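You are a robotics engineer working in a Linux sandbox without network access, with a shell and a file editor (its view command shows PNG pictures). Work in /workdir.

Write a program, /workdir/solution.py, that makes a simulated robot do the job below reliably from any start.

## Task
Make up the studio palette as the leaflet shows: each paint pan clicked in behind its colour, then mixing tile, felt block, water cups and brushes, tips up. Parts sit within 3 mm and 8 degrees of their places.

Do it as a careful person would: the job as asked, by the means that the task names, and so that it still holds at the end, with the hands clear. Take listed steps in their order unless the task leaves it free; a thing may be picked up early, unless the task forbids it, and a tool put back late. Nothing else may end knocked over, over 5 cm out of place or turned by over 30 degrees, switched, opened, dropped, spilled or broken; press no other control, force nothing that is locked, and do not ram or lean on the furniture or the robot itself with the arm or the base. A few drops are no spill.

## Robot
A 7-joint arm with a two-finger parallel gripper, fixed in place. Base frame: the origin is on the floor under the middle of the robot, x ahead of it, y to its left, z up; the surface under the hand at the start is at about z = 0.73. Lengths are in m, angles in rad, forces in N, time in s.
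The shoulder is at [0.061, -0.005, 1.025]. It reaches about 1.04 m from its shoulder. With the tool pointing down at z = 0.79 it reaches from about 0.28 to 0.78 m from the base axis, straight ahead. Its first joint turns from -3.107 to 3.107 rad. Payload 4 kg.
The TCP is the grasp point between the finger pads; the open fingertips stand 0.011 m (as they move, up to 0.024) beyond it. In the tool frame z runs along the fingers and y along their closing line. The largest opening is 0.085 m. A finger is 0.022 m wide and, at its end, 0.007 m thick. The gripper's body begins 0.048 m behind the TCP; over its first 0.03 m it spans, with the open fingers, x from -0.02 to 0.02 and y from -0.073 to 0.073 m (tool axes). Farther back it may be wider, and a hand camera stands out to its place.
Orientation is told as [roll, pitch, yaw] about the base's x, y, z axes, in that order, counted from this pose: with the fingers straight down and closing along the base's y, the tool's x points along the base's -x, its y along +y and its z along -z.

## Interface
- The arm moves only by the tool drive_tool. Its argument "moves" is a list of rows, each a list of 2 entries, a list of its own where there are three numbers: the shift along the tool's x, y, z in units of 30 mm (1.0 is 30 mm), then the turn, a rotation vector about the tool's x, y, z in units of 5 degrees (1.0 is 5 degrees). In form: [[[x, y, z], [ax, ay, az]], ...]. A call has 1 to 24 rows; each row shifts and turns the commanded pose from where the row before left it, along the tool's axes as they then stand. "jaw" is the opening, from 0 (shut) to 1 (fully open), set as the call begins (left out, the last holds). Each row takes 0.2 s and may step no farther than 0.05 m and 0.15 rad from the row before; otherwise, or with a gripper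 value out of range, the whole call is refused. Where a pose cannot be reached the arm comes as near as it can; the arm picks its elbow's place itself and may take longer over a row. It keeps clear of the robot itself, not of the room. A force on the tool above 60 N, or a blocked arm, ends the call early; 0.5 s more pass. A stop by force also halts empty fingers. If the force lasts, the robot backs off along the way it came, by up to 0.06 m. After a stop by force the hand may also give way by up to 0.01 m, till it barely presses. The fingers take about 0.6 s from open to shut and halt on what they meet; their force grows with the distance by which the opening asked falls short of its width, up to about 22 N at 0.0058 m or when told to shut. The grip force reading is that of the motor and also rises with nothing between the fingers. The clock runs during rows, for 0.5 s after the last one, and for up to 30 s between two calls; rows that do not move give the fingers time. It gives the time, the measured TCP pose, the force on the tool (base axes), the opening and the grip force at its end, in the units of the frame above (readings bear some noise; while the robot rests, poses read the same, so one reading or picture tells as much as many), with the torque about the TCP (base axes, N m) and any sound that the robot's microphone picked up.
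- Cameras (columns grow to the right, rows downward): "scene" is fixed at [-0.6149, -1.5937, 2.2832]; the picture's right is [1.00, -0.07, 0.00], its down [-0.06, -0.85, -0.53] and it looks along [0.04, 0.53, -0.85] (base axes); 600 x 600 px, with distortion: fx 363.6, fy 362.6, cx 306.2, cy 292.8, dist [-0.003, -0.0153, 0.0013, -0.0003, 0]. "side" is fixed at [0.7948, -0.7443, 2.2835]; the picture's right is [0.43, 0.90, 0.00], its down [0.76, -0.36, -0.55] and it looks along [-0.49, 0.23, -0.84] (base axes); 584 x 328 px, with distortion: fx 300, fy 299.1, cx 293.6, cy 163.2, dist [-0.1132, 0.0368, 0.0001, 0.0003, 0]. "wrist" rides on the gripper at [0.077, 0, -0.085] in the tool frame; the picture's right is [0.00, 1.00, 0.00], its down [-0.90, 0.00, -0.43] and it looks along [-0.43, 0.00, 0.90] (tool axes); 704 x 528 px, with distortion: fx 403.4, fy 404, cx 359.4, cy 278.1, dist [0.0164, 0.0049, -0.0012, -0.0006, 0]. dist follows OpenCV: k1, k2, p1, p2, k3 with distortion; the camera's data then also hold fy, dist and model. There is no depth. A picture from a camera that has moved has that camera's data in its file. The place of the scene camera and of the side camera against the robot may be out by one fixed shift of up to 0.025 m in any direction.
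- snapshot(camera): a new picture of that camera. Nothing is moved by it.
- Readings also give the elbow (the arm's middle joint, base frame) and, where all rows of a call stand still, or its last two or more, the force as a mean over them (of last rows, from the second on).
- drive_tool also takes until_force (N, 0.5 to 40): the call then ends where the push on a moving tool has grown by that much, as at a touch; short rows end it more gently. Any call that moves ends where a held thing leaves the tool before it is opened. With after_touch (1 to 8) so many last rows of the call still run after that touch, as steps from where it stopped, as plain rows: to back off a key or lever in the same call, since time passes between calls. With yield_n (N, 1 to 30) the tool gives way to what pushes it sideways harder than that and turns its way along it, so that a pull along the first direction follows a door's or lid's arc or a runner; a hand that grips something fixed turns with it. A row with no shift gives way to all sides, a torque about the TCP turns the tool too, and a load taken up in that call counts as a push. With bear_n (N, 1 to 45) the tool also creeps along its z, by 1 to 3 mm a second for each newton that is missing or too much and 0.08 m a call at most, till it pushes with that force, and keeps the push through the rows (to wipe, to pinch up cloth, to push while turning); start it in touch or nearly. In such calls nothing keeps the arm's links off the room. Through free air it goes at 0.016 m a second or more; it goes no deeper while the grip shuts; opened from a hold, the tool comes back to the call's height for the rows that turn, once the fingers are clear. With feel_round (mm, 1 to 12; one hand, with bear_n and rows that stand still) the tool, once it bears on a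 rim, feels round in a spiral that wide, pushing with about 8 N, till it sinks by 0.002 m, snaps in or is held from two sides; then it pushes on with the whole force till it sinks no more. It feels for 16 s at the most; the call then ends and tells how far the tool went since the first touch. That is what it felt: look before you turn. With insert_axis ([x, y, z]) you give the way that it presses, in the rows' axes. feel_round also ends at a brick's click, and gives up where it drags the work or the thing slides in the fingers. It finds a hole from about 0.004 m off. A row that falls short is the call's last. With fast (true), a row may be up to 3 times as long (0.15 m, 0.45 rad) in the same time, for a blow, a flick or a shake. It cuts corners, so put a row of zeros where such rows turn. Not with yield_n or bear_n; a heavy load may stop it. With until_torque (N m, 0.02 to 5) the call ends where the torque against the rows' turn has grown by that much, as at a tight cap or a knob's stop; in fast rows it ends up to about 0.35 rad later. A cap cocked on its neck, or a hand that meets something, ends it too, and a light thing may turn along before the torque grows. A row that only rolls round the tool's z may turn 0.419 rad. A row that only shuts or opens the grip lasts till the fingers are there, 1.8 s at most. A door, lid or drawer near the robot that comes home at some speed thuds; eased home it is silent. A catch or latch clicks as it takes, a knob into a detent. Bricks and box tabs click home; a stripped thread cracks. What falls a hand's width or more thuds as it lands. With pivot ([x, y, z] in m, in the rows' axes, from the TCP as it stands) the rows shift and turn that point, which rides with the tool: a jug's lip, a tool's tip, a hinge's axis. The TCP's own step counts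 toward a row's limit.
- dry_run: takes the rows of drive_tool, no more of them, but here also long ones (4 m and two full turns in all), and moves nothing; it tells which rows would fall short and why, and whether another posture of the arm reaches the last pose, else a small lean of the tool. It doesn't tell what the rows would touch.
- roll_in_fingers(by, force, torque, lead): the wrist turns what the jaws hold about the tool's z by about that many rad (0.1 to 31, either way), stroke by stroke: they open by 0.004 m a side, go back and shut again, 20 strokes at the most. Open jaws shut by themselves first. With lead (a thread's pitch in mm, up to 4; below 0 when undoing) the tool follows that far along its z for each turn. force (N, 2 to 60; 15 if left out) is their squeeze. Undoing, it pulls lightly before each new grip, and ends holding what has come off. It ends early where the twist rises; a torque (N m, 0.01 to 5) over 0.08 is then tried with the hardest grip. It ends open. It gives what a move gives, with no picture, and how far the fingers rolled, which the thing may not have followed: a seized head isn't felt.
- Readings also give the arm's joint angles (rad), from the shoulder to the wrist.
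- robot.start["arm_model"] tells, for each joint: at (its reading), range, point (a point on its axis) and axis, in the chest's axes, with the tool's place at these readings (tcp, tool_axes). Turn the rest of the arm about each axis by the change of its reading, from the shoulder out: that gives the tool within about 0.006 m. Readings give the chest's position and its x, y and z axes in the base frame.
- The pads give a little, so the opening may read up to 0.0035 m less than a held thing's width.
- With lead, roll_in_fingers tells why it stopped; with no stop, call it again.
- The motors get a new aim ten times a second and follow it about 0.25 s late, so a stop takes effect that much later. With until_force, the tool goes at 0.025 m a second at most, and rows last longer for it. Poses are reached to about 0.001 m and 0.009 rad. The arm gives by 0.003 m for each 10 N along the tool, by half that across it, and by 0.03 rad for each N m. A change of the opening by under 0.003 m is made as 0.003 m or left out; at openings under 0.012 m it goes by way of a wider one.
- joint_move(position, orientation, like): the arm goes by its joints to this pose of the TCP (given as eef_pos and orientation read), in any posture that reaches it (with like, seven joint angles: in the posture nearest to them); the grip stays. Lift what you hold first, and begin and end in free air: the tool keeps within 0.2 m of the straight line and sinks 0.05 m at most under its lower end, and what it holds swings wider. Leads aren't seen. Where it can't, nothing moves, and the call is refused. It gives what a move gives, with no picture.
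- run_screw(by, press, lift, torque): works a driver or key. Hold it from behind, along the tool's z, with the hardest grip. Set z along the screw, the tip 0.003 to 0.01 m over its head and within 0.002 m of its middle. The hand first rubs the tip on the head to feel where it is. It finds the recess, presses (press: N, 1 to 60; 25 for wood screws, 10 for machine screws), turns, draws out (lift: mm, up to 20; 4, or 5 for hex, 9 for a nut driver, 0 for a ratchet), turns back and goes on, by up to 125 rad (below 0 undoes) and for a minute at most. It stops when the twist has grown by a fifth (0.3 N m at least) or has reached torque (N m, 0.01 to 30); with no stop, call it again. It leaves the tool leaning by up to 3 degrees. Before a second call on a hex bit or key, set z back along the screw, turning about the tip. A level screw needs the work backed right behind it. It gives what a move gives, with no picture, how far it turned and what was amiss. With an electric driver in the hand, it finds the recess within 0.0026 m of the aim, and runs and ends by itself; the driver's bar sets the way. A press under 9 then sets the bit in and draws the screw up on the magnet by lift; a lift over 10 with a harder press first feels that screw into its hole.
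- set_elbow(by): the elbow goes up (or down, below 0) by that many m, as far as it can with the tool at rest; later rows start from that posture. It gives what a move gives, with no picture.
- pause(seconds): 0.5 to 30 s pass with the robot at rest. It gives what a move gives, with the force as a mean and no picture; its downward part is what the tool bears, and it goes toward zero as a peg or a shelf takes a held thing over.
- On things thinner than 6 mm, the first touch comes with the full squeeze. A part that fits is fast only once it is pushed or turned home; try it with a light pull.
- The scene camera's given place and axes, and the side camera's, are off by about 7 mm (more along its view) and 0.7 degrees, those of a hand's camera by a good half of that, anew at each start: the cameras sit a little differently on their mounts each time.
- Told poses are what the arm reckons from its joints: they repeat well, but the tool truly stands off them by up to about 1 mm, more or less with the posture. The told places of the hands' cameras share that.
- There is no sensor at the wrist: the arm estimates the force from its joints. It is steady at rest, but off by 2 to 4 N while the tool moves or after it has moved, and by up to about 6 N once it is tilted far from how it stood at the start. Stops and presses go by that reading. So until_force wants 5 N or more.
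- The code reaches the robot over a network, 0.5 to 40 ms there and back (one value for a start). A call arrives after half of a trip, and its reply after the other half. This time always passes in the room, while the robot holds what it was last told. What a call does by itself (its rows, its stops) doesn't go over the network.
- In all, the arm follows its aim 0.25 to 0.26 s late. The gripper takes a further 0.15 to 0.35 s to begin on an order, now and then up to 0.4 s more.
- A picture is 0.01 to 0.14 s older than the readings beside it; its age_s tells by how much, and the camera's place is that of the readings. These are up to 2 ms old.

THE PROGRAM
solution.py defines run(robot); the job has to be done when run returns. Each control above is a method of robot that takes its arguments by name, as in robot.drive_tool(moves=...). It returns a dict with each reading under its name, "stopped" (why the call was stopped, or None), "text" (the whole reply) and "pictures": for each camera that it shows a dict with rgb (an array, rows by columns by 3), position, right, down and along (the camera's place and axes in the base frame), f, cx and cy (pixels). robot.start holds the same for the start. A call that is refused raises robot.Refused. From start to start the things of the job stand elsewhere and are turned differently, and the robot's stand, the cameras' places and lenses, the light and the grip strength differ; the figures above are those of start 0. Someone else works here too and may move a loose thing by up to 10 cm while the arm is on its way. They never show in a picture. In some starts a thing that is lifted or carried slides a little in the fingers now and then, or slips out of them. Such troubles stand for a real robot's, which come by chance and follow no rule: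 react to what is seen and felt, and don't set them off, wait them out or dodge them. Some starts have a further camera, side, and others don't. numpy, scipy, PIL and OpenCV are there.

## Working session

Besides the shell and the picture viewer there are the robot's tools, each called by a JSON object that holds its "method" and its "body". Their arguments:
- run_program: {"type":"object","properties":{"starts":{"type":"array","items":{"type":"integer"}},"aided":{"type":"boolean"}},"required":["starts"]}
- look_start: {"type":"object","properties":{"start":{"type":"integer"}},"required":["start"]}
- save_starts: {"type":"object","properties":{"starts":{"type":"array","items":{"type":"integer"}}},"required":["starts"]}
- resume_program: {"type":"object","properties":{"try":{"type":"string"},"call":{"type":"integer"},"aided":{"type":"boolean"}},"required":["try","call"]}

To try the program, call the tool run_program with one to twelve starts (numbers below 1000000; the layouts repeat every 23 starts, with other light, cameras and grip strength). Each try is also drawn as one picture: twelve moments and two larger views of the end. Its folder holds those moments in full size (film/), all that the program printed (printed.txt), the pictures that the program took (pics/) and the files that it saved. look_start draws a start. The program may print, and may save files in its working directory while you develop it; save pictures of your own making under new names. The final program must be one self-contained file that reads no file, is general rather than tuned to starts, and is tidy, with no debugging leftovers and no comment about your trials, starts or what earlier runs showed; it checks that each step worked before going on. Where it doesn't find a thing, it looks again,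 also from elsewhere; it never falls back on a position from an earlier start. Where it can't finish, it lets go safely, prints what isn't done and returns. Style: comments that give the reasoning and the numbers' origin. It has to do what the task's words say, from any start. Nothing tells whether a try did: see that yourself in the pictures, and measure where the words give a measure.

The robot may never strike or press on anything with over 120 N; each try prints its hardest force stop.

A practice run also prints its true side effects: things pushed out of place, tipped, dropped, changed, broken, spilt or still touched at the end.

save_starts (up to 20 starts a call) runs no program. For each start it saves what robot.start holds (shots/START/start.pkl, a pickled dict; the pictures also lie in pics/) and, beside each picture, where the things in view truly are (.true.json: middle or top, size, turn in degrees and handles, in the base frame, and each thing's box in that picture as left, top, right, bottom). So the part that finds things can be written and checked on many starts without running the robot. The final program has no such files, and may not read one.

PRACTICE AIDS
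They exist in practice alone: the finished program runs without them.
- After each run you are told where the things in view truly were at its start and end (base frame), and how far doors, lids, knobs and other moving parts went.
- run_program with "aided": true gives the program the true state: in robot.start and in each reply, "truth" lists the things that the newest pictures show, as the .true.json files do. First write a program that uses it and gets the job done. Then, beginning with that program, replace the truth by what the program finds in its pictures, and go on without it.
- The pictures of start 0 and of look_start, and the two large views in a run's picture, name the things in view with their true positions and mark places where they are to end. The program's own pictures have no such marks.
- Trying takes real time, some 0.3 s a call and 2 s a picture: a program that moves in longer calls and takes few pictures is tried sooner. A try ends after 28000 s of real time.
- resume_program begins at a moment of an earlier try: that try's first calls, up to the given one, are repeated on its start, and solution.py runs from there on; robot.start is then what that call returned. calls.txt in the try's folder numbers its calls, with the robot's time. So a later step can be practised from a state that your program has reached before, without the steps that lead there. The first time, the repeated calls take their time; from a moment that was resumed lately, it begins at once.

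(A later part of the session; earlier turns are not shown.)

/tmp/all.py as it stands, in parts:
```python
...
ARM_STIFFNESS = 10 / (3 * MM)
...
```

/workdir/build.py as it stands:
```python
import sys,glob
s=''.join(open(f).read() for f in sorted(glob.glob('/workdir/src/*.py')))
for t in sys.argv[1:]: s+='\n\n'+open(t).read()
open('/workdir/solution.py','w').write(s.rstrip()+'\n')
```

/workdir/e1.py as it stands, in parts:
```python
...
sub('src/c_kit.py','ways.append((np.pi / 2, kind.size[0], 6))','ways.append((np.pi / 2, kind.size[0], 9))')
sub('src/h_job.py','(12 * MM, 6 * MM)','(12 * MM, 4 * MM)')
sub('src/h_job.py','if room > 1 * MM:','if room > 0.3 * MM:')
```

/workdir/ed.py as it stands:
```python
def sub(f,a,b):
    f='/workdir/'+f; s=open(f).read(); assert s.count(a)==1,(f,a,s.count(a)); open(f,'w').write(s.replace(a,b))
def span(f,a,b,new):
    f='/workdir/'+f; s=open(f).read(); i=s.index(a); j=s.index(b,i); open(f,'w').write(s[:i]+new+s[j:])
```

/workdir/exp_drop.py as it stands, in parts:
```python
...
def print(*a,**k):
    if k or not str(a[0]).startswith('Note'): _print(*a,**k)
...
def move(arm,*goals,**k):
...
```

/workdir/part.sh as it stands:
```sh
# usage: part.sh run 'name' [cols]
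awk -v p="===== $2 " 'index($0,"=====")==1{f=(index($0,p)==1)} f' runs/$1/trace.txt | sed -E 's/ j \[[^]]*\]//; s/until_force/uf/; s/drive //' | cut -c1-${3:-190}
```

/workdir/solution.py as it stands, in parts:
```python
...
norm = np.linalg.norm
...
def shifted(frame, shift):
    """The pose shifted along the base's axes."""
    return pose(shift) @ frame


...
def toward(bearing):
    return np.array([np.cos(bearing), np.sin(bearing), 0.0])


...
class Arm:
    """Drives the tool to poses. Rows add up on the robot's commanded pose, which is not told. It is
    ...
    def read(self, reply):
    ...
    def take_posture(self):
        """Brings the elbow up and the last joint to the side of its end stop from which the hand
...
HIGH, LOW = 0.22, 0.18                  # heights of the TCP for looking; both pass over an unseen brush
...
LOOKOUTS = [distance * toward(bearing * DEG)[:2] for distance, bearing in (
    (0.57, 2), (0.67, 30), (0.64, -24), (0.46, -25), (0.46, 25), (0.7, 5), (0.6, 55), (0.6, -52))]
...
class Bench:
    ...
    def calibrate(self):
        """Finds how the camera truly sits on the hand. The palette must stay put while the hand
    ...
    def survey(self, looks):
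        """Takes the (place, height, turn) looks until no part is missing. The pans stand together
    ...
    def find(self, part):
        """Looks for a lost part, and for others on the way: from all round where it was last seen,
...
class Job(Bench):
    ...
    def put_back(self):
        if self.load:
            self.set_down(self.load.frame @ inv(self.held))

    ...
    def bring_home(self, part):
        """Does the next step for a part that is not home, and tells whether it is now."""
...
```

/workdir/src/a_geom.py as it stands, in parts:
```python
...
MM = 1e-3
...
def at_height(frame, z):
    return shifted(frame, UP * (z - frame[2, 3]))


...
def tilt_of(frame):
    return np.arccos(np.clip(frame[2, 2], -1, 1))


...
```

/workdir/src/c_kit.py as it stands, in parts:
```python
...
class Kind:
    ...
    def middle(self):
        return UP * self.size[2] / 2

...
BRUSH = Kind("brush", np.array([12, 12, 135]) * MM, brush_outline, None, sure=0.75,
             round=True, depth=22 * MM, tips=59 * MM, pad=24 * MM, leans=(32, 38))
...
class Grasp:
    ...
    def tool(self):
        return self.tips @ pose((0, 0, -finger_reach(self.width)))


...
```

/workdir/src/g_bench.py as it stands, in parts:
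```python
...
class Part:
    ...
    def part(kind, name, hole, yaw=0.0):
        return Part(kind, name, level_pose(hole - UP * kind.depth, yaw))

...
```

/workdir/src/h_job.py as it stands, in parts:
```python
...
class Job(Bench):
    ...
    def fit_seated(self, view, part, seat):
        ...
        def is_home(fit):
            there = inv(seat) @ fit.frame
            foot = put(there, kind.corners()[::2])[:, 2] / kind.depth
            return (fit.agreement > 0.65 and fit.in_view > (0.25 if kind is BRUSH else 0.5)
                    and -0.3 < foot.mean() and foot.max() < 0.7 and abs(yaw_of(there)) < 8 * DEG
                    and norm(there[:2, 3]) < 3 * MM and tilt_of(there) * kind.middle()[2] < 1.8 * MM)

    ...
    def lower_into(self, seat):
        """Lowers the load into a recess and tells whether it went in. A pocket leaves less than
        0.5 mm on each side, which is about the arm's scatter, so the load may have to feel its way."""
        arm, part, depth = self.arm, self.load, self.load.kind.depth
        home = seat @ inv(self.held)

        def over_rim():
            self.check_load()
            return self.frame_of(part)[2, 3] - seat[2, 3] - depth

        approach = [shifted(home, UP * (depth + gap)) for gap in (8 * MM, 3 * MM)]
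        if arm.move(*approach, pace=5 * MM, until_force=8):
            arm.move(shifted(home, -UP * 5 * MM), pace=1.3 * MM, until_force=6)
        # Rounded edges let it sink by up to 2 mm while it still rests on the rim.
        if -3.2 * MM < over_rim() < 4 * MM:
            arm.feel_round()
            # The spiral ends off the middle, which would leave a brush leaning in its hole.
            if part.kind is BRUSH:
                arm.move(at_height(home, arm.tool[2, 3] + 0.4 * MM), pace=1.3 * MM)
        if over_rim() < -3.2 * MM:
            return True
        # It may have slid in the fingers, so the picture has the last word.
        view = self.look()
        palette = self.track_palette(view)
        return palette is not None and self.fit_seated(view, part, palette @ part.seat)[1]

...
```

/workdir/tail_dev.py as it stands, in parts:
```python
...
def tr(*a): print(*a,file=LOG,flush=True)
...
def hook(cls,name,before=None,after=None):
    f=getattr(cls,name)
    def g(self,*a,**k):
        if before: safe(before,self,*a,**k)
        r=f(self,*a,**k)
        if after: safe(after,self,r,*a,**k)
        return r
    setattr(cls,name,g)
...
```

{"method": "run_program", "body": {"starts": [31002,31005,31008,31011,31014,31017,31020,31023], "aided": true}}

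```text
start 31002: the program ran to its end; ended at 1952 s after 898 calls; force stops 0; side effects: none; picture: runs/024_start31002/film.png
truly, at the start (base frame, m): studio palette middle [0.544, 0.072, 0.751], turned -103.0 degrees; water cup middle [0.64, -0.165, 0.757], turned -90.0 degrees; mop brush middle [0.703, -0.17, 0.805], turned -90.0 degrees; water cup middle [0.64, -0.245, 0.757], turned -90.0 degrees; mop brush middle [0.703, -0.24, 0.805], turned -90.0 degrees; mixing tile middle [0.579, -0.205, 0.746], turned -90.0 degrees; felt blotting block middle [0.52, -0.205, 0.749], turned -90.0 degrees; yellow paint pan middle [0.644, 0.36, 0.742], turned -90.0 degrees; orange paint pan middle [0.528, 0.304, 0.742], turned -90.0 degrees; red paint pan middle [0.702, 0.416, 0.742], turned -90.0 degrees; pink paint pan middle [0.586, 0.36, 0.742], turned -90.0 degrees; purple paint pan middle [0.702, 0.304, 0.742], turned -90.0 degrees; blue paint pan middle [0.528, 0.416, 0.742], turned -90.0 degrees; teal paint pan middle [0.586, 0.304, 0.742], turned -90.0 degrees; green paint pan middle [0.702, 0.36, 0.742], turned -90.0 degrees; brown paint pan middle [0.528, 0.36, 0.742], turned -90.0 degrees
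truly, at the end (base frame, m): studio palette middle [0.543, 0.07, 0.751], turned -103.0 degrees; water cup middle [0.523, -0.043, 0.763], turned -76.0 degrees; mop brush middle [0.573, -0.076, 0.817], turned -83.0 degrees; water cup middle [0.467, -0.03, 0.763], turned -35.0 degrees; mop brush middle [0.584, -0.032, 0.817], turned -94.0 degrees; mixing tile middle [0.375, -0.136, 0.749], turned -110.0 degrees; felt blotting block middle [0.597, 0.04, 0.755], turned -104.0 degrees; yellow paint pan middle [0.579, 0.19, 0.752], turned -102.0 degrees; orange paint pan middle [0.571, 0.156, 0.752], turned -103.0 degrees; red paint pan middle [0.564, 0.122, 0.752], turned -103.0 degrees; pink paint pan middle [0.556, 0.088, 0.752], turned -103.0 degrees; purple paint pan middle [0.548, 0.054, 0.752], turned -103.0 degrees; blue paint pan middle [0.54, 0.02, 0.752], turned -103.0 degrees; teal paint pan middle [0.525, 0.203, 0.752], turned -103.0 degrees; green paint pan middle [0.517, 0.169, 0.752], turned -103.0 degrees; brown paint pan middle [0.509, 0.135, 0.752], turned -103.0 degrees
Not done: mixing tile

start 31005: the program ran to its end; ended at 1246 s after 718 calls; force stops 0; side effects: none; picture: runs/024_start31005/film.png
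truly, at the start (base frame, m): studio palette middle [0.564, 0.071, 0.751], turned -87.0 degrees; water cup middle [0.602, -0.162, 0.757], turned -86.0 degrees; mop brush middle [0.665, -0.162, 0.805], turned -86.0 degrees; water cup middle [0.608, -0.242, 0.757], turned -86.0 degrees; mop brush middle [0.67, -0.232, 0.805], turned -86.0 degrees; mixing tile middle [0.544, -0.206, 0.746], turned -86.0 degrees; felt blotting block middle [0.473, -0.23, 0.749], turned -133.0 degrees; yellow paint pan middle [0.644, 0.36, 0.742], turned -90.0 degrees; orange paint pan middle [0.528, 0.304, 0.742], turned -90.0 degrees; red paint pan middle [0.702, 0.416, 0.742], turned -90.0 degrees; pink paint pan middle [0.586, 0.36, 0.742], turned -90.0 degrees; purple paint pan middle [0.702, 0.304, 0.742], turned -90.0 degrees; blue paint pan middle [0.528, 0.416, 0.742], turned -90.0 degrees; teal paint pan middle [0.586, 0.304, 0.742], turned -90.0 degrees; green paint pan middle [0.702, 0.36, 0.742], turned -90.0 degrees; brown paint pan middle [0.528, 0.36, 0.742], turned -90.0 degrees
truly, at the end (base frame, m): studio palette middle [0.563, 0.071, 0.751], turned -87.0 degrees; water cup middle [0.574, -0.044, 0.763], turned -91.0 degrees; mop brush middle [0.633, -0.061, 0.817], turned -12.0 degrees; water cup middle [0.518, -0.047, 0.763], turned -72.0 degrees; mop brush middle [0.63, -0.018, 0.818], turned 108.0 degrees; mixing tile middle [0.618, 0.159, 0.752], turned -87.0 degrees; felt blotting block middle [0.623, 0.056, 0.755], turned -87.0 degrees; yellow paint pan middle [0.564, 0.196, 0.752], turned -87.0 degrees; orange paint pan middle [0.566, 0.161, 0.752], turned -87.0 degrees; red paint pan middle [0.568, 0.126, 0.752], turned -87.0 degrees; pink paint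 pan middle [0.57, 0.091, 0.752], turned -87.0 degrees; purple paint pan middle [0.571, 0.056, 0.752], turned -87.0 degrees; blue paint pan middle [0.573, 0.021, 0.752], turned 93.0 degrees; teal paint pan middle [0.508, 0.193, 0.752], turned -87.0 degrees; green paint pan middle [0.51, 0.158, 0.752], turned -86.0 degrees; brown paint pan middle [0.512, 0.123, 0.752], turned -87.0 degrees
The palette is made up.

start 31008: the program ran to its end; ended at 1243 s after 685 calls; force stops 0; side effects: none; picture: runs/024_start31008/film.png
truly, at the start (base frame, m): studio palette middle [0.543, -0.035, 0.751], turned -91.0 degrees; water cup middle [0.649, -0.282, 0.757], turned -97.0 degrees; mop brush middle [0.71, -0.295, 0.805], turned -97.0 degrees; water cup middle [0.639, -0.362, 0.757], turned -97.0 degrees; mop brush middle [0.702, -0.365, 0.805], turned -97.0 degrees; mixing tile middle [0.583, -0.315, 0.746], turned -97.0 degrees; felt blotting block middle [0.509, -0.312, 0.749], turned 180.0 degrees; yellow paint pan middle [0.644, 0.26, 0.742], turned -90.0 degrees; orange paint pan middle [0.528, 0.204, 0.742], turned -90.0 degrees; red paint pan middle [0.702, 0.316, 0.742], turned -90.0 degrees; pink paint pan middle [0.586, 0.26, 0.742], turned -90.0 degrees; blue paint pan middle [0.528, 0.316, 0.742], turned -90.0 degrees; teal paint pan middle [0.586, 0.204, 0.742], turned -90.0 degrees; green paint pan middle [0.702, 0.26, 0.742], turned -90.0 degrees; brown paint pan middle [0.528, 0.26, 0.742], turned -90.0 degrees; black paint pan middle [0.644, 0.204, 0.742], turned -90.0 degrees
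truly, at the end (base frame, m): studio palette middle [0.541, -0.035, 0.751], turned -91.0 degrees; water cup middle [0.546, -0.15, 0.763], turned -69.0 degrees; mop brush middle [0.602, -0.17, 0.817], turned -53.0 degrees; water cup middle [0.488, -0.149, 0.763], turned -19.0 degrees; mop brush middle [0.603, -0.125, 0.817], turned -78.0 degrees; mixing tile middle [0.602, 0.049, 0.752], turned -91.0 degrees; felt blotting block middle [0.6, -0.054, 0.755], turned -91.0 degrees; yellow paint pan middle [0.55, 0.09, 0.752], turned -91.0 degrees; orange paint pan middle [0.55, 0.055, 0.752], turned -91.0 degrees; red paint pan middle [0.549, 0.02, 0.752], turned -90.0 degrees; pink paint pan middle [0.549, -0.015, 0.752], turned -91.0 degrees; purple paint pan middle [0.549, -0.05, 0.752], turned -91.0 degrees; blue paint pan middle [0.548, -0.085, 0.752], turned -91.0 degrees; teal paint pan middle [0.494, 0.091, 0.752], turned -91.0 degrees; green paint pan middle [0.494, 0.056, 0.752], turned -91.0 degrees; brown paint pan middle [0.493, 0.021, 0.752], turned -90.0 degrees
The palette is made up.

start 31011: the program ran to its end; ended at 1438 s after 754 calls; force stops 0; side effects: none; picture: runs/024_start31011/film.png
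truly, at the start (base frame, m): studio palette middle [0.547, 0.069, 0.751], turned -88.0 degrees; water cup middle [0.613, -0.173, 0.757], turned -76.0 degrees; mop brush middle [0.676, -0.162, 0.805], turned -76.0 degrees; water cup middle [0.646, -0.247, 0.757], turned -111.0 degrees; mop brush middle [0.693, -0.23, 0.805], turned -76.0 degrees; mixing tile middle [0.564, -0.227, 0.746], turned -76.0 degrees; felt blotting block middle [0.492, -0.243, 0.749], turned -156.0 degrees; yellow paint pan middle [0.644, 0.36, 0.742], turned -90.0 degrees; orange paint pan middle [0.528, 0.304, 0.742], turned -90.0 degrees; red paint pan middle [0.702, 0.416, 0.742], turned -90.0 degrees; pink paint pan middle [0.586, 0.36, 0.742], turned -90.0 degrees; purple paint pan middle [0.702, 0.304, 0.742], turned -90.0 degrees; blue paint pan middle [0.528, 0.416, 0.742], turned -90.0 degrees; teal paint pan middle [0.586, 0.304, 0.742], turned -90.0 degrees; green paint pan middle [0.702, 0.36, 0.742], turned -90.0 degrees; brown paint pan middle [0.528, 0.36, 0.742], turned -90.0 degrees
truly, at the end (base frame, m): studio palette middle [0.547, 0.069, 0.751], turned -88.0 degrees; water cup middle [0.558, -0.046, 0.763], turned -67.0 degrees; mop brush middle [0.615, -0.064, 0.817], turned 177.0 degrees; water cup middle [0.5, -0.048, 0.763], turned -78.0 degrees; mop brush middle [0.614, -0.019, 0.817], turned -65.0 degrees; mixing tile middle [0.603, 0.155, 0.752], turned -88.0 degrees; felt blotting block middle [0.608, 0.053, 0.755], turned -88.0 degrees; yellow paint pan middle [0.55, 0.194, 0.752], turned -88.0 degrees; orange paint pan middle [0.551, 0.159, 0.752], turned -88.0 degrees; red paint pan middle [0.553, 0.124, 0.752], turned -88.0 degrees; pink paint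 pan middle [0.554, 0.089, 0.752], turned -88.0 degrees; purple paint pan middle [0.556, 0.054, 0.752], turned -88.0 degrees; blue paint pan middle [0.557, 0.019, 0.752], turned -88.0 degrees; teal paint pan middle [0.494, 0.192, 0.752], turned -88.0 degrees; green paint pan middle [0.495, 0.157, 0.752], turned -88.0 degrees; brown paint pan middle [0.497, 0.122, 0.752], turned 92.0 degrees
The palette is made up.

start 31014: the program ran to its end; ended at 1333 s after 727 calls; force stops 0; side effects: none; picture: runs/024_start31014/film.png
truly, at the start (base frame, m): studio palette middle [0.567, 0.07, 0.751], turned -90.0 degrees; water cup middle [0.592, -0.168, 0.757], turned -80.0 degrees; mop brush middle [0.655, -0.162, 0.805], turned -80.0 degrees; water cup middle [0.607, -0.247, 0.757], turned -80.0 degrees; mop brush middle [0.668, -0.231, 0.805], turned -80.0 degrees; mixing tile middle [0.54, -0.218, 0.746], turned -80.0 degrees; felt blotting block middle [0.482, -0.229, 0.749], turned -80.0 degrees; yellow paint pan middle [0.644, 0.36, 0.742], turned -90.0 degrees; orange paint pan middle [0.528, 0.304, 0.742], turned -90.0 degrees; red paint pan middle [0.702, 0.416, 0.742], turned -90.0 degrees; pink paint pan middle [0.586, 0.36, 0.742], turned -90.0 degrees; purple paint pan middle [0.702, 0.304, 0.742], turned -90.0 degrees; blue paint pan middle [0.528, 0.416, 0.742], turned -90.0 degrees; teal paint pan middle [0.586, 0.304, 0.742], turned -90.0 degrees; green paint pan middle [0.702, 0.36, 0.742], turned -90.0 degrees; brown paint pan middle [0.528, 0.36, 0.742], turned -90.0 degrees
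truly, at the end (base frame, m): studio palette middle [0.566, 0.07, 0.751], turned -89.0 degrees; water cup middle [0.516, -0.046, 0.763], turned -68.0 degrees; mop brush middle [0.63, -0.02, 0.817], turned 105.0 degrees; water cup middle [0.573, -0.046, 0.763], turned 133.0 degrees; mop brush middle [0.631, -0.065, 0.817], turned -100.0 degrees; mixing tile middle [0.625, 0.154, 0.752], turned -89.0 degrees; felt blotting block middle [0.627, 0.052, 0.755], turned -89.0 degrees; yellow paint pan middle [0.573, 0.195, 0.752], turned -90.0 degrees; orange paint pan middle [0.573, 0.16, 0.752], turned -89.0 degrees; red paint pan middle [0.574, 0.125, 0.752], turned -90.0 degrees; pink paint pan middle [0.574, 0.09, 0.752], turned -90.0 degrees; purple paint pan middle [0.574, 0.055, 0.752], turned -90.0 degrees; blue paint pan middle [0.574, 0.02, 0.752], turned -89.0 degrees; teal paint pan middle [0.517, 0.194, 0.752], turned -89.0 degrees; green paint pan middle [0.517, 0.159, 0.752], turned -89.0 degrees; brown paint pan middle [0.518, 0.124, 0.752], turned -89.0 degrees
The palette is made up.

start 31017: the program ran to its end; ended at 946 s after 557 calls; force stops 0; side effects: none; picture: runs/024_start31017/film.png
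truly, at the start (base frame, m): studio palette middle [0.551, 0.077, 0.751], turned -97.0 degrees; water cup middle [0.621, -0.169, 0.757], turned -81.0 degrees; mop brush middle [0.684, -0.164, 0.805], turned -81.0 degrees; water cup middle [0.634, -0.248, 0.757], turned -81.0 degrees; mop brush middle [0.695, -0.233, 0.805], turned -81.0 degrees; mixing tile middle [0.567, -0.219, 0.746], turned -81.0 degrees; felt blotting block middle [0.509, -0.228, 0.749], turned -81.0 degrees; yellow paint pan middle [0.644, 0.36, 0.742], turned -90.0 degrees; orange paint pan middle [0.528, 0.304, 0.742], turned -90.0 degrees; red paint pan middle [0.702, 0.416, 0.742], turned -90.0 degrees; pink paint pan middle [0.586, 0.36, 0.742], turned -90.0 degrees; purple paint pan middle [0.702, 0.304, 0.742], turned -90.0 degrees; blue paint pan middle [0.528, 0.416, 0.742], turned -90.0 degrees; teal paint pan middle [0.586, 0.304, 0.742], turned -90.0 degrees; green paint pan middle [0.702, 0.36, 0.742], turned -90.0 degrees; brown paint pan middle [0.528, 0.36, 0.742], turned -90.0 degrees
truly, at the end (base frame, m): studio palette middle [0.55, 0.076, 0.751], turned -96.0 degrees; water cup middle [0.543, -0.04, 0.763], turned -8.0 degrees; mop brush middle [0.597, -0.066, 0.817], turned -78.0 degrees; water cup middle [0.486, -0.034, 0.763], turned -70.0 degrees; mop brush middle [0.603, -0.021, 0.817], turned -51.0 degrees; mixing tile middle [0.619, 0.153, 0.752], turned -96.0 degrees; felt blotting block middle [0.608, 0.051, 0.755], turned -96.0 degrees; yellow paint pan middle [0.572, 0.199, 0.752], turned -96.0 degrees; orange paint pan middle [0.568, 0.164, 0.752], turned -97.0 degrees; red paint pan middle [0.564, 0.129, 0.752], turned -96.0 degrees; pink paint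 pan middle [0.56, 0.095, 0.752], turned -96.0 degrees; purple paint pan middle [0.556, 0.06, 0.752], turned -96.0 degrees; blue paint pan middle [0.552, 0.025, 0.752], turned -96.0 degrees; teal paint pan middle [0.516, 0.205, 0.752], turned -96.0 degrees; green paint pan middle [0.512, 0.17, 0.752], turned -96.0 degrees; brown paint pan middle [0.508, 0.136, 0.752], turned -96.0 degrees
The palette is made up.

start 31020: the program ran to its end; ended at 1086 s after 596 calls; force stops 0; side effects: none; picture: runs/024_start31020/film.png
truly, at the start (base frame, m): studio palette middle [0.618, -0.039, 0.751], turned -82.0 degrees; water cup middle [0.69, -0.265, 0.757], turned -90.0 degrees; mop brush middle [0.753, -0.27, 0.805], turned -90.0 degrees; water cup middle [0.69, -0.345, 0.757], turned -90.0 degrees; mop brush middle [0.753, -0.34, 0.805], turned -90.0 degrees; mixing tile middle [0.629, -0.305, 0.746], turned -90.0 degrees; felt blotting block middle [0.55, -0.299, 0.749], turned 24.0 degrees; yellow paint pan middle [0.694, 0.26, 0.742], turned -90.0 degrees; orange paint pan middle [0.578, 0.204, 0.742], turned -90.0 degrees; red paint pan middle [0.752, 0.316, 0.742], turned -90.0 degrees; pink paint pan middle [0.636, 0.26, 0.742], turned -90.0 degrees; purple paint pan middle [0.752, 0.204, 0.742], turned -90.0 degrees; blue paint pan middle [0.578, 0.316, 0.742], turned -90.0 degrees; teal paint pan middle [0.636, 0.204, 0.742], turned -90.0 degrees; brown paint pan middle [0.578, 0.26, 0.742], turned -90.0 degrees; black paint pan middle [0.694, 0.204, 0.742], turned -90.0 degrees
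truly, at the end (base frame, m): studio palette middle [0.618, -0.039, 0.751], turned -82.0 degrees; water cup middle [0.582, -0.16, 0.763], turned -52.0 degrees; mop brush middle [0.692, -0.12, 0.817], turned -104.0 degrees; water cup middle [0.64, -0.153, 0.763], turned -82.0 degrees; mop brush middle [0.699, -0.165, 0.817], turned -114.0 degrees; mixing tile middle [0.667, 0.053, 0.752], turned -82.0 degrees; felt blotting block middle [0.681, -0.049, 0.755], turned 97.0 degrees; yellow paint pan middle [0.61, 0.086, 0.752], turned -83.0 degrees; orange paint pan middle [0.614, 0.051, 0.752], turned -82.0 degrees; red paint pan middle [0.619, 0.017, 0.752], turned -82.0 degrees; pink paint pan middle [0.623, -0.018, 0.752], turned -83.0 degrees; purple paint pan middle [0.628, -0.053, 0.752], turned -82.0 degrees; blue paint pan middle [0.633, -0.087, 0.752], turned -82.0 degrees; teal paint pan middle [0.554, 0.079, 0.752], turned -82.0 degrees; green paint pan middle [0.559, 0.044, 0.752], turned -82.0 degrees; brown paint pan middle [0.563, 0.009, 0.752], turned -82.0 degrees
The palette is made up.

start 31023: the program ran to its end; ended at 755 s after 484 calls; force stops 0; side effects: none; picture: runs/024_start31023/film.png
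truly, at the start (base frame, m): studio palette middle [0.541, -0.029, 0.751], turned -86.0 degrees; water cup middle [0.629, -0.265, 0.757], turned -93.0 degrees; mop brush middle [0.692, -0.274, 0.805], turned -93.0 degrees; water cup middle [0.624, -0.345, 0.757], turned -93.0 degrees; mop brush middle [0.687, -0.344, 0.805], turned -93.0 degrees; mixing tile middle [0.566, -0.301, 0.746], turned -93.0 degrees; felt blotting block middle [0.507, -0.298, 0.749], turned -93.0 degrees; yellow paint pan middle [0.644, 0.26, 0.742], turned -90.0 degrees; orange paint pan middle [0.528, 0.204, 0.742], turned -90.0 degrees; red paint pan middle [0.702, 0.316, 0.742], turned -90.0 degrees; pink paint pan middle [0.586, 0.26, 0.742], turned -90.0 degrees; purple paint pan middle [0.702, 0.204, 0.742], turned -90.0 degrees; blue paint pan middle [0.528, 0.316, 0.742], turned -90.0 degrees; teal paint pan middle [0.586, 0.204, 0.742], turned -90.0 degrees; green paint pan middle [0.702, 0.26, 0.742], turned -90.0 degrees; brown paint pan middle [0.528, 0.26, 0.742], turned -90.0 degrees
truly, at the end (base frame, m): studio palette middle [0.54, -0.03, 0.751], turned -86.0 degrees; water cup middle [0.497, -0.148, 0.763], turned -86.0 degrees; mop brush middle [0.613, -0.16, 0.817], turned -80.0 degrees; water cup middle [0.555, -0.144, 0.763], turned -86.0 degrees; mop brush middle [0.609, -0.115, 0.817], turned -90.0 degrees; mixing tile middle [0.593, 0.059, 0.752], turned -86.0 degrees; felt blotting block middle [0.6, -0.044, 0.755], turned -86.0 degrees; yellow paint pan middle [0.538, 0.096, 0.752], turned -85.0 degrees; orange paint pan middle [0.541, 0.061, 0.752], turned -86.0 degrees; red paint pan middle [0.544, 0.026, 0.752], turned -86.0 degrees; pink paint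 pan middle [0.546, -0.009, 0.752], turned -86.0 degrees; purple paint pan middle [0.549, -0.044, 0.752], turned -86.0 degrees; blue paint pan middle [0.552, -0.079, 0.752], turned -86.0 degrees; teal paint pan middle [0.482, 0.091, 0.752], turned -85.0 degrees; green paint pan middle [0.485, 0.056, 0.752], turned -85.0 degrees; brown paint pan middle [0.488, 0.021, 0.752], turned -86.0 degrees
The palette is made up.
```

```bash
cd /workdir && bash part.sh 024_start31002 'mixing tile' 200 | grep -v -E '^  #[0-9]+ (t|PICTURE)' | cut -c1-190 | sed -n 1,50p
```

```text
===== mixing tile real 1050s
plan ('lean', 10.0, 'w', 37.9, 'turn', 0.0, 41.9, 1.5)
locate ([579.8, -204.9, 739.2], -89.9, 0.1) moved [-0.9, 0.2, 0.1, -1.3, -1.2, 0.3] [0.93, 0.23, 0.52, 0.93, 0.93] TRUE mixing tile [0.579, -0.205, 0.746] -90.0 0 [0.738, 0.754]
DROP mixing tile 2 12
contact foot rel seat [201.24, 22.23, 47.49]
TROUBLE mixing tile is no longer between the fingers d=[-0.1, 0.0, 0.1, 0.2, -0.4, -0.0] ag 0.93 iv 1.00 [0.85, 0.97, 0.88, 0.97, 0.97, 0.94, 0.94, 0.53, 0.22, 0.97, 0.98, 0.93, 0.23, 0.52, 
===== mixing tile real 1063s
spot_palette ([543.9, 69.8, 750.6], -103.1, 0.1) 0.97 0.77
survey for 1
part mixing tile LOST ([597.4, -61.6, 792.4], -95.3, 0.2) TRUE mixing tile [0.623, -0.123, 0.757] -108.0 90 [0.738, 0.776]
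fallen mixing tile False ([615.8, -120.8, 758.5], 72.0, 90.3) [0.83, 0.83, 0.83, 0.83, 0.83, 0.83] TRUE mixing tile [0.623, -0.123, 0.757] -108.0 90 [0.738, 0.776]
plan None
set_out mixing tile ([615.8, -120.8, 758.5], 72.0, 90.3)
locate ([615.6, -121.0, 758.3], 72.0, 90.1) moved [-0.2, -0.2, -0.2, -4.8, -0.3, -0.5] [0.67, 0.68, 0.65, 0.68, 0.61, 0.59, 0.55, 0.7, 0.7, 0.66] TRUE mixing tile [0.623, -0.123, 0.757] -108
TROUBLE mixing tile is not in its place yet d=[-1.2, -3.8, -0.7, -65.4, -63.8, -100.2] ag 0.66 iv 1.00 [0.18, 0.16, 0.14, 0.14, 0.12, 0.16, 0.67, 0.68, 0.65, 0.68, 0.61, 0.59, 0.55, 0.7, 0.7
===== mixing tile real 1414s
survey for 1
part mixing tile LOST ([362.9, -149.1, 750.5], 70.1, 90.1) TRUE mixing tile [0.37, -0.151, 0.749] -110.0 90 [0.73, 0.768]
fallen mixing tile False ([363.3, -148.9, 750.2], 69.8, 90.1) [0.8, 0.8, 0.8, 0.8, 0.8, 0.63] TRUE mixing tile [0.37, -0.151, 0.749] -110.0 90 [0.73, 0.768]
plan None
set_out mixing tile ([363.3, -148.9, 750.2], 69.8, 90.1)
locate ([363.4, -148.9, 750.1], 69.9, 90.0) moved [0.1, -0.2, 0.1, -1.2, 1.1, 0.2] [0.67, 0.68, 0.6, 0.74, 0.58, 0.61, 0.68, 0.73, 0.73, 0.73] TRUE mixing tile [0.37, -0.151, 0.749] -110.0 9
TROUBLE mixing tile is not in its place yet d=[-0.8, -3.4, -0.3, -65.7, -61.1, -94.7] ag 0.73 iv 1.00 [0.12, 0.06, 0.11, 0.11, 0.03, 0.06, 0.67, 0.68, 0.6, 0.74, 0.58, 0.61, 0.68, 0.73, 0.73
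===== mixing tile real 1722s
survey for 1
part mixing tile LOST ([368.2, -134.2, 750.5], 69.9, 90.0) TRUE mixing tile [0.375, -0.136, 0.749] -110.0 90 [0.73, 0.768]
fallen mixing tile False ([368.4, -134.6, 750.6], 69.8, 90.1) [0.81, 0.81, 0.81, 0.81, 0.81, 0.81] TRUE mixing tile [0.375, -0.136, 0.749] -110.0 90 [0.73, 0.768]
plan None
set_out mixing tile ([368.4, -134.6, 750.6], 69.8, 90.1)
locate ([368.7, -134.3, 750.2], 69.9, 90.0) moved [0.4, -0.4, 0.2, -1.9, 0.4, 1.3] [0.67, 0.67, 0.59, 0.73, 0.59, 0.58, 0.59, 0.73, 0.73, 0.68] TRUE mixing tile [0.375, -0.136, 0.749] -110.0
TROUBLE mixing tile is not in its place yet d=[0.5, -1.0, -0.6, -80.0, -54.2, -29.1] ag 0.68 iv 1.00 [0.11, 0.15, 0.09, 0.07, 0.14, 0.12, 0.67, 0.67, 0.59, 0.73, 0.59, 0.58, 0.59, 0.73, 0.73
===== mixing tile real 1950s
survey for 1
part mixing tile LOST ([368.5, -134.4, 750.7], 69.9, 90.1) TRUE mixing tile [0.376, -0.137, 0.749] -110.0 90 [0.73, 0.768]
fallen mixing tile False ([368.7, -134.8, 750.9], 69.7, 90.5) [0.81, 0.81, 0.81, 0.81, 0.81, 0.81] TRUE mixing tile [0.376, -0.137, 0.749] -110.0 90 [0.73, 0.768]
plan None
set_out mixing tile ([368.7, -134.8, 750.9], 69.7, 90.5)
locate ([368.6, -134.4, 750.6], 69.7, 90.2) moved [0.3, -0.4, -0.2, -4.0, 1.0, 1.2] [0.66, 0.67, 0.59, 0.67, 0.67, 0.59, 0.71, 0.73, 0.74, 0.72] TRUE mixing tile [0.376, -0.137, 0.749] -110.
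TROUBLE mixing tile is not in its place yet d=[-0.5, -3.8, -0.6, -68.8, -61.0, -95.5] ag 0.72 iv 1.00 [0.11, 0.11, 0.11, 0.07, 0.2, 0.14, 0.66, 0.67, 0.59, 0.67, 0.67, 0.59, 0.71, 0.73, 0.74
===== mixing tile real 2042s
survey for 1
part mixing tile LOST ([367.8, -134.1, 750.9], 70.2, 89.7) TRUE mixing tile [0.375, -0.136, 0.749] -110.0 90 [0.73, 0.768]
fallen mixing tile False ([368.4, -134.7, 750.2], 70.1, 90.2) [0.81, 0.81, 0.81, 0.8, 0.8, 0.8] TRUE mixing tile [0.375, -0.136, 0.749] -110.0 90 [0.73, 0.768]
plan None
set_out mixing tile ([368.4, -134.7, 750.2], 70.1, 90.2)
locate ([368.2, -134.5, 750.1], 70.2, 90.0) moved [0.1, -0.1, -0.3, -2.4, 0.4, -0.2] [0.67, 0.67, 0.62, 0.67, 0.58, 0.6, 0.59, 0.74, 0.73, 0.75] TRUE mixing tile [0.375, -0.136, 0.749] -110.
TROUBLE mixing tile is not in its place yet d=[0.1, 1.5, -1.2, -76.9, -52.3, 29.8] ag 0.75 iv 1.00 [0.13, 0.13, 0.11, 0.17, 0.08, 0.07, 0.67, 0.67, 0.62, 0.67, 0.58, 0.6, 0.59, 0.74, 0.73, 0
===== mixing tile real 2122s
survey for 1
part mixing tile LOST ([368.9, -133.9, 751.0], 70.2, 90.0) TRUE mixing tile [0.376, -0.136, 0.749] -110.0 90 [0.73, 0.768]
```

```bash
cd /workdir && bash part.sh 024_start31005 'brush 2' 230 | tail -22;  bash part.sh 024_start31005 'inspect' 230 | grep -i -E "brush|doubt"; bash part.sh 024_start31005 'brush 1' 230 | tail -14
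```

```text
  #695 t1199.7 15 {'jaw': 0.28} [391.5, -87.7, 910.2] [0.3, 52.4, -100.2] F [0.7, 0.8, -0.2] w 23.7 0.1 
  #696 t1201.6 7 {} [390.9, -87.3, 793.6] [0.2, 52.3, -100.3] F [0.4, -0.3, 0.9] w 23.7 0.1 
  #697 PICTURE
locate ([405.0, -6.5, 737.3], 79.9, 90.6) moved [-0.6, -0.1, 1.0, -1.7, 6.7, -0.0] [0.96] TRUE mop brush [0.394, -0.071, 0.736] -10.0 90 [0.727, 0.744]
  #698 t1204.0 9 {'uf': 8} [390.8, -88.6, 755.3] [-0.2, 52.7, -100.5] F [-0.4, -0.4, 0.3] w 23.7 0.1 
  #699 t1205.3 1 {'jaw': 0.0} [390.8, -88.6, 755.4] [-0.2, 52.7, -100.5] F [-0.1, -1.1, 0.0] w 11.7 28.1 
  #701 t1208.0 10 {} [391.0, -89.3, 882.3] [-0.2, 52.7, -100.5] F [1.6, 0.0, -2.3] w 11.7 27.8 
  #702 t1211.9 17 {} [613.1, -7.9, 882.1] [0.3, -37.8, -27.1] F [0.9, -0.5, 1.3] w 11.7 28.3 
  #703 PICTURE
track True [0.96] ([561.7, 70.2, 750.5], -86.9, 0.4)
see_load [-0.6, -0.8, -0.7, -4.1, -3.2, 0.0] [1.0, 1.0, 1.0, 1.0] TRUE mop brush [0.63, -0.016, 0.865] 108.0 1 [0.797, 0.932]
  #704 t1213.6 5 {'uf': 8} [613.5, -8.5, 858.4] [0.3, -37.8, -27.1] F [1.4, -1.1, 0.9] w 11.7 28.0 
  #705 t1215.2 23 {'uf': 6} [614.3, -8.6, 856.5] [0.4, -38.0, -27.2] F [-1.3, -1.4, 0.7] w 11.7 27.9 stopped in row 6: touch
contact foot rel seat [1.4, 0.95, 21.65]
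  #706 t1233.6 2 {'bear_n': 9, 'feel_round': 3} [613.3, -10.2, 829.6] [1.2, -38.4, -27.0] F [1.5, -0.7, 9.7] w 11.7 28.4 
  #707 t1234.5 2 {} [613.3, -9.0, 829.5] [0.6, -37.7, -28.5] F [0.5, 0.1, 10.9] w 11.7 27.7 
  #708 t1235.2 1 {} [613.3, -8.8, 829.5] [0.6, -37.7, -28.5] F [1.2, -0.5, 9.1] w 11.7 27.7 
  #709 t1236.8 1 {'jaw': 0.28} [613.3, -8.6, 829.6] [0.5, -37.6, -28.5] F [2.1, -1.1, 2.8] w 23.7 0.0 
  #711 t1238.6 6 {} [613.3, -9.1, 934.8] [0.1, -37.2, -28.2] F [-0.4, -1.6, 2.9] w 23.7 0.1 
  #712 PICTURE
track True [0.97] ([561.2, 70.4, 750.5], -86.6, 0.3)
seated True brush 2 ag 1.00 iv 1.00 off [2.0, 1.2] turn 1.4 TRUE mop brush [0.63, -0.018, 0.818] 108.0 2 [0.75, 0.885]
seated True brush 1 ag 1.00 iv 0.28 off [0.4, -0.1] turn 0.1 TRUE mop brush [0.633, -0.061, 0.817] -12.0 0 [0.75, 0.885]
seated False brush 2 ag 1.00 iv 0.21 off [1.7, 0.1] turn 0.9 TRUE mop brush [0.63, -0.018, 0.818] 108.0 2 [0.75, 0.885]
seated True brush 2 ag 0.84 iv 0.65 off [2.1, 0.5] turn 1.4 TRUE mop brush [0.63, -0.018, 0.818] 108.0 2 [0.75, 0.885]
doubtful []
  #599 t1038.6 17 {} [616.5, -52.4, 881.7] [-0.1, -37.6, -26.7] F [2.0, -0.2, 2.7] w 11.7 27.9 
  #600 PICTURE
track True [0.98] ([561.7, 70.5, 750.8], -87.0, 0.5)
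see_load [0.1, -0.7, -0.8, -1.4, -7.2, 0.0] [1.0, 1.0, 1.0, 1.0] TRUE mop brush [0.634, -0.061, 0.865] -12.0 0 [0.797, 0.932]
  #601 t1040.4 5 {'uf': 8} [616.2, -52.4, 859.0] [0.1, -37.3, -27.2] F [1.5, -2.1, 3.6] w 11.7 28.1 
  #602 t1045.8 24 {'uf': 6} [616.3, -52.3, 834.5] [0.1, -37.6, -27.2] F [0.6, 1.2, 5.2] w 11.7 27.3 stopped in row 24: touch
contact foot rel seat [0.27, 0.73, -0.06]
contact foot rel seat [0.27, 0.73, -0.06]
  #603 t1046.5 1 {} [615.5, -52.6, 835.2] [0.1, -37.6, -27.2] F [1.0, 1.5, 3.0] w 11.7 28.0 
  #604 t1047.7 1 {'jaw': 0.28} [615.6, -52.6, 835.3] [0.1, -37.7, -27.2] F [1.0, 1.5, 3.1] w 23.7 0.0 
  #606 t1049.7 6 {} [616.3, -52.3, 939.8] [0.2, -37.7, -27.3] F [1.3, 1.3, 3.3] w 23.7 0.0 
  #607 PICTURE
track True [0.98] ([561.4, 70.2, 750.5], -86.6, 0.3)
seated True brush 1 ag 1.00 iv 1.00 off [1.1, 1.1] turn 0.3 TRUE mop brush [0.633, -0.061, 0.817] -12.0 0 [0.75, 0.885]
```

```bash
cd /workdir && for f in runs/02[234]_start*/trace.txt; do awk -v f=$f '/^=====/{p=$2" "$3} /feel_round/&&p~/brush/{n=7; print f,p} n>0&&/^  #.* t|^seated/{print; n--}' $f; done | sed -E 's/ j \[[^]]*\]//; s/drive //; s/\{.bear_n.*3\}/FEEL/' | cut -c1-135 | head -120
```

```text
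runs/023_start30004/trace.txt brush 2
  #968 t2023.5 2 FEEL [598.8, -22.2, 835.7] [0.1, -32.3, -33.6] F [-3.7, -0.9, 6.4] w 11.6 41.7 
  #969 t2024.6 3 {} [597.6, -23.1, 835.5] [0.8, -32.7, -34.0] F [0.6, -0.8, 6.3] w 11.6 41.7 
  #970 t2025.3 1 {} [597.6, -23.0, 835.5] [0.8, -32.6, -33.9] F [0.5, -0.7, 6.6] w 11.6 42.0 
  #971 t2026.9 1 {'jaw': 0.28} [597.5, -23.0, 835.5] [0.7, -32.7, -33.9] F [-0.7, -0.8, 1.1] w 23.9 0.1 
  #973 t2028.8 6 {} [597.0, -22.7, 938.1] [0.4, -32.3, -33.7] F [-2.3, -1.4, -0.8] w 23.9 0.0 
  #974 t2029.9 3 {'jaw': 0.28} [595.9, -20.5, 937.6] [0.1, -31.3, -33.6] F [-1.8, -2.4, -0.3] w 23.9 0.0 
seated True brush 2 ag 1.00 iv 1.00 off [1.0, 1.1] turn 0.2 TRUE mop brush [0.596, -0.021, 0.817] -77.0 0 [0.75, 0.885]
runs/023_start30007/trace.txt brush 2
  #730 t1179.5 2 FEEL [594.1, -59.0, 831.0] [1.0, -38.5, -33.7] F [-0.2, -3.8, 6.4] w 11.6 35.9 
  #731 t1180.4 2 {} [594.8, -59.4, 831.1] [1.1, -37.9, -34.3] F [-1.0, -2.7, 6.5] w 11.6 35.5 
  #732 t1181.1 1 {} [594.9, -59.5, 831.2] [1.2, -37.8, -34.3] F [-0.5, -2.6, 4.9] w 11.6 35.6 
  #733 t1182.7 1 {'jaw': 0.28} [594.8, -59.5, 831.2] [1.1, -37.8, -34.3] F [0.0, -2.9, -1.1] w 24.5 0.0 
  #735 t1184.6 6 {} [594.5, -59.6, 934.9] [0.9, -37.4, -34.1] F [0.0, -1.9, -2.6] w 24.5 0.0 
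seated False brush 2 ag 0.99 iv 1.00 off [2.7, 2.0] turn 2.0 TRUE mop brush [0.613, -0.072, 0.818] -109.0 4 [0.75, 0.885]
  #739 t1187.1 5 {'jaw': 0.28} [613.6, -71.7, 936.2] [-0.7, -29.2, -53.0] F [0.5, -1.3, -1.3] w 24.5 0.2 
runs/023_start30013/trace.txt brush 1
  #1000 t1864.6 2 FEEL [552.5, -64.0, 852.3] [0.7, -38.7, -36.4] F [-0.2, 0.5, 7.3] w 11.5 36.5 
  #1001 t1865.5 2 {} [553.8, -63.6, 852.6] [0.2, -37.9, -33.6] F [-2.0, -0.8, 6.6] w 11.5 37.5 
seated False brush 1 ag 0.42 iv 0.71 off [21.5, 3.2] turn 12.2 TRUE mop brush [0.572, -0.076, 0.839] -79.0 2 [0.772, 0.907]
  #1004 t1867.4 3 {} [553.7, -63.1, 877.9] [0.4, -37.4, -33.6] F [0.1, 1.0, -2.8] w 11.5 36.9 
  #1005 t1868.5 3 {} [554.5, -63.2, 882.0] [0.7, -37.8, -34.3] F [-0.7, 1.2, -2.7] w 11.5 37.2 
  #1007 t1870.9 6 {'until_force': 8} [550.0, -60.4, 854.5] [1.4, -39.5, -34.6] F [-1.4, 1.4, -2.3] w 11.5 36.9 
  #1008 t1876.1 24 {'until_force': 6} [551.0, -60.8, 830.0] [1.4, -39.5, -34.7] F [-0.7, 0.3, -0.6] w 11.5 36.3 stopped in row 23: touc
runs/024_start31005/trace.txt brush 2
  #706 t1233.6 2 FEEL [613.3, -10.2, 829.6] [1.2, -38.4, -27.0] F [1.5, -0.7, 9.7] w 11.7 28.4 
  #707 t1234.5 2 {} [613.3, -9.0, 829.5] [0.6, -37.7, -28.5] F [0.5, 0.1, 10.9] w 11.7 27.7 
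  #708 t1235.2 1 {} [613.3, -8.8, 829.5] [0.6, -37.7, -28.5] F [1.2, -0.5, 9.1] w 11.7 27.7 
  #709 t1236.8 1 {'jaw': 0.28} [613.3, -8.6, 829.6] [0.5, -37.6, -28.5] F [2.1, -1.1, 2.8] w 23.7 0.0 
  #711 t1238.6 6 {} [613.3, -9.1, 934.8] [0.1, -37.2, -28.2] F [-0.4, -1.6, 2.9] w 23.7 0.1 
seated True brush 2 ag 1.00 iv 1.00 off [2.0, 1.2] turn 1.4 TRUE mop brush [0.63, -0.018, 0.818] 108.0 2 [0.75, 0.885]
  #713 t1239.7 2 {} [614.0, -8.6, 946.1] [0.1, -37.3, -28.2] F [0.0, -0.2, -0.3] w 23.7 0.1 
runs/024_start31017/trace.txt brush 2
  #525 t903.1 2 FEEL [604.2, -22.7, 836.4] [0.6, -31.6, -36.7] F [-3.5, 5.2, 5.6] w 11.6 35.8 
  #526 t904.2 3 {} [603.4, -22.5, 836.6] [0.3, -32.1, -36.4] F [-1.1, 2.6, 5.3] w 11.6 35.5 
  #527 t905.0 1 {} [603.3, -22.5, 836.7] [0.3, -32.1, -36.4] F [-0.6, 2.7, 3.2] w 11.6 35.4 
  #528 t906.1 1 {'jaw': 0.28} [601.5, -23.8, 834.3] [-0.1, -31.7, -36.2] F [-1.6, 2.6, -1.0] w 24.4 0.0 
  #530 t908.2 6 {} [602.1, -23.2, 936.8] [-0.1, -31.7, -36.2] F [-1.3, 2.5, 0.7] w 24.4 0.1 
  #531 t909.5 3 {'jaw': 0.28} [601.3, -20.4, 939.9] [-0.4, -32.0, -36.1] F [-3.0, 2.0, 0.7] w 24.4 0.1 
seated False brush 2 ag 0.99 iv 1.00 off [3.5, 2.7] turn 3.3 TRUE mop brush [0.606, -0.024, 0.817] -80.0 5 [0.75, 0.885]
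```

```bash
cd /workdir && cat runs/02[0-4]_start*/trace.txt | grep -E "^seated (True|False) brush" | grep "TRUE mop" | python -c "
import sys,re,collections
D=collections.defaultdict(list)
for l in sys.stdin:
    m=re.search(r'seated (\w+) brush \d ag ([\d.]+) iv ([\d.]+) off \[([\d.]+), ([-\d.]+)\] turn ([\d.]+) TRUE mop brush \[[^]]*, ([\d.]+)\] [-\d.]+ (\d+)',l)
    if m and float(m[7])<0.82 and float(m[7])>0.81 and float(m[2])>0.65 and float(m[3])>0.25: D[int(m[8])].append((float(m[6]),float(m[4]),m[1][0],float(m[3])))
for k in sorted(D): print(k,len(D[k]),sorted(D[k])[-12:] if k==0 else sorted(D[k]))
"
```

```text
0 244 [(0.5, 0.9, 'T', 1.0), (0.5, 1.2, 'T', 1.0), (0.5, 1.3, 'T', 1.0), (0.5, 1.4, 'T', 1.0), (0.5, 1.6, 'T', 1.0), (0.6, 0.3, 'T', 1.0), (0.6, 0.4, 'T', 1.0), (0.6, 0.5, 'T', 0.65), (0.6, 0.5, 'T', 1.0), (0.6, 0.6, 'T', 1.0), (0.7, 0.3, 'T', 0.64), (0.7, 0.4, 'T', 0.52)]
2 3 [(1.4, 2.0, 'T', 1.0), (1.4, 2.1, 'T', 0.65), (1.5, 1.7, 'T', 1.0)]
3 11 [(1.8, 2.0, 'F', 1.0), (2.3, 2.5, 'F', 1.0), (2.3, 4.1, 'F', 1.0), (2.5, 2.4, 'F', 1.0), (2.5, 2.7, 'F', 1.0), (2.5, 3.0, 'F', 1.0), (2.5, 3.1, 'F', 1.0), (2.5, 3.4, 'F', 1.0), (2.6, 2.3, 'F', 1.0), (2.7, 2.3, 'F', 1.0), (2.7, 3.4, 'F', 1.0)]
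4 5 [(2.0, 2.7, 'F', 1.0), (2.5, 2.6, 'F', 1.0), (2.9, 3.3, 'F', 1.0), (3.0, 3.9, 'F', 1.0), (3.3, 4.6, 'F', 1.0)]
5 2 [(3.3, 3.5, 'F', 1.0), (3.4, 4.0, 'F', 1.0)]
```

```bash
cd /workdir && python - <<'E'
from ed import *
sub('src/h_job.py','tilt_of(there) * kind.middle()[2] < 1.8 * MM','tilt_of(there) * kind.middle()[2] < 1.4 * MM')
sub('src/h_job.py','''            # The spiral ends off the middle, which would leave a brush leaning in its hole.
            if part.kind is BRUSH:
                arm.move(at_height(home, arm.tool[2, 3] + 0.4 * MM), pace=1.3 * MM)
''','''            # The spiral ends pressing and off the middle, which would leave a brush leaning.
            if part.kind is BRUSH:
                arm.move(at_height(home, arm.tool[2, 3] + arm.force / ARM_STIFFNESS), pace=1.3 * MM)
''')
E
grep -n -A8 "def is_home" src/h_job.py; cat exp_brush.py; for s in 31005 31008 31011 31014 31017 31020 31023; do echo $s $(grep -c DROP runs/024_start$s/trace.txt) drops $(grep -c TROUBLE runs/024_start$s/trace.txt) troubles; done; grep -h -E "HOOKFAIL" runs/024*/trace.txt | head -3
cat runs/02[0-4]_start*/trace.txt | grep -E "^seated True (water|felt|mixing|paint)" | sed -E 's/seated True ([a-z]+).*turn ([0-9.]+).*/\1 \2/' | sort -k1,1 -k2,2gr | awk '{if(c[$1]++<4) printf "%s %s; ", $1, $2}'
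```

```text
216:        def is_home(fit):
217-            there = inv(seat) @ fit.frame
218-            foot = put(there, kind.corners()[::2])[:, 2] / kind.depth
219-            return (fit.agreement > 0.65 and fit.in_view > (0.25 if kind is BRUSH else 0.5)
220-                    and -0.3 < foot.mean() and foot.max() < 0.7 and abs(yaw_of(there)) < 8 * DEG
221-                    and norm(there[:2, 3]) < 3 * MM and tilt_of(there) * kind.middle()[2] < 1.4 * MM)
222-
223-        fit = fit_outline(kind.sunk_outline(), seat, doubts(1, 1.2, 1, 2), view)
224-        if fit.agreement < 0.8 or not is_home(fit):
def tilt_true(s,part):
    F=s.palette@part.seat
    T=[t for t in s.robot.truth if 'brush' in t['name'] and 'stand' not in t['name'] and norm(np.array(t['centre'][:2])-F[:2,3])<0.015]
    return T[0].get('tilt') if T else None
def let_go(s,opening):
    arm=s.arm; V=J['V']; part=s.load
    if V==2: arm.move(at_height(arm.aim, arm.tool[2,3]+1.2*MM))
    else: arm.ease_off()
    s.check_load(); s.look(); t0=tilt_true(s,part)
    part.frame,s.load=s.frame_of(part),None
    if V==1: arm.move(rest=3,opening=13.6*MM)
    arm.set_opening(opening)
    J['t']=t0
def work(s):
    arm=s.arm; arm.take_posture(); s.calibrate()
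    s.parts=s.parts[-2:]; s.survey((p,HIGH,0) for p in LOOKOUTS[2:4])
    Job.let_go=let_go; out={}
    for i in range(24):
        part=s.parts[0 if i<12 else 1]; J['V']=i%3; part.placed=False; tr('=====',part.name,'real')
        try:
            if part.lost: s.find(part)
            ok=s.bring_home(part); part.placed=ok
            out.setdefault(i%3,[]).append('%s/%s'%(J['t'],tilt_true(s,part)))
        except Trouble as e: print(e); s.put_back()
    for k in out: print('V',k,*out[k])
Job.work=work
31005 7 drops 13 troubles
31008 7 drops 11 troubles
31011 7 drops 13 troubles
31014 5 drops 12 troubles
31017 4 drops 8 troubles
31020 3 drops 7 troubles
31023 4 drops 4 troubles
felt 0.9; felt 0.8; felt 0.8; felt 0.8; mixing 1.9; mixing 1.5; mixing 1.4; mixing 1.3; paint 4.0; paint 3.4; paint 3.2; paint 3.0; water 2.4; water 2.1; water 2.0; water 1.8; 
```

```bash
cd /workdir && cat > exp_brush2.py <<'E'
import random
def tilt_true(s,part):
    F=s.palette@part.seat
    T=[t for t in s.robot.truth if 'brush' in t['name'] and 'stand' not in t['name'] and norm(np.array(t['centre'][:2])-F[:2,3])<0.015]
    return T[0].get('tilt') if T else None
_move=Arm.move; _low=Job.lower_into
def move(arm,*goals,**k):
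    if J.get('off') is not None and 'until_force' in k: goals=[shifted(g,J['off']) for g in goals]
    return _move(arm,*goals,**k)
def low(s,seat):
    J['off']=toward(random.uniform(0,6.28))*2.2*MM
    try: return _low(s,seat)
    finally: J['off']=None
hook(Arm,'feel_round',before=lambda a:J.update(felt=True))
def work(s):
    arm=s.arm; arm.take_posture(); s.calibrate()
    s.parts=s.parts[-2:]; s.survey((p,HIGH,0) for p in LOOKOUTS[2:4])
    Arm.move=move; Job.lower_into=low; out=[]
    for i in range(14):
        part=s.parts[0 if i<7 else 1]; part.placed=False; tr('=====',part.name,'real'); J['felt']=False
        try:
            if part.lost: s.find(part)
            ok=s.bring_home(part); part.placed=ok
            out.append('%s%s%s'%('f' if J['felt'] else '-',tilt_true(s,part),'' if ok else '!'))
        except Trouble as e: print(e); s.put_back()
    print(*out)
Job.work=work
E
python build.py tail_dev.py exp_brush2.py && python -c "import ast;ast.parse(open('solution.py').read())"
```

```text
(no output)
```

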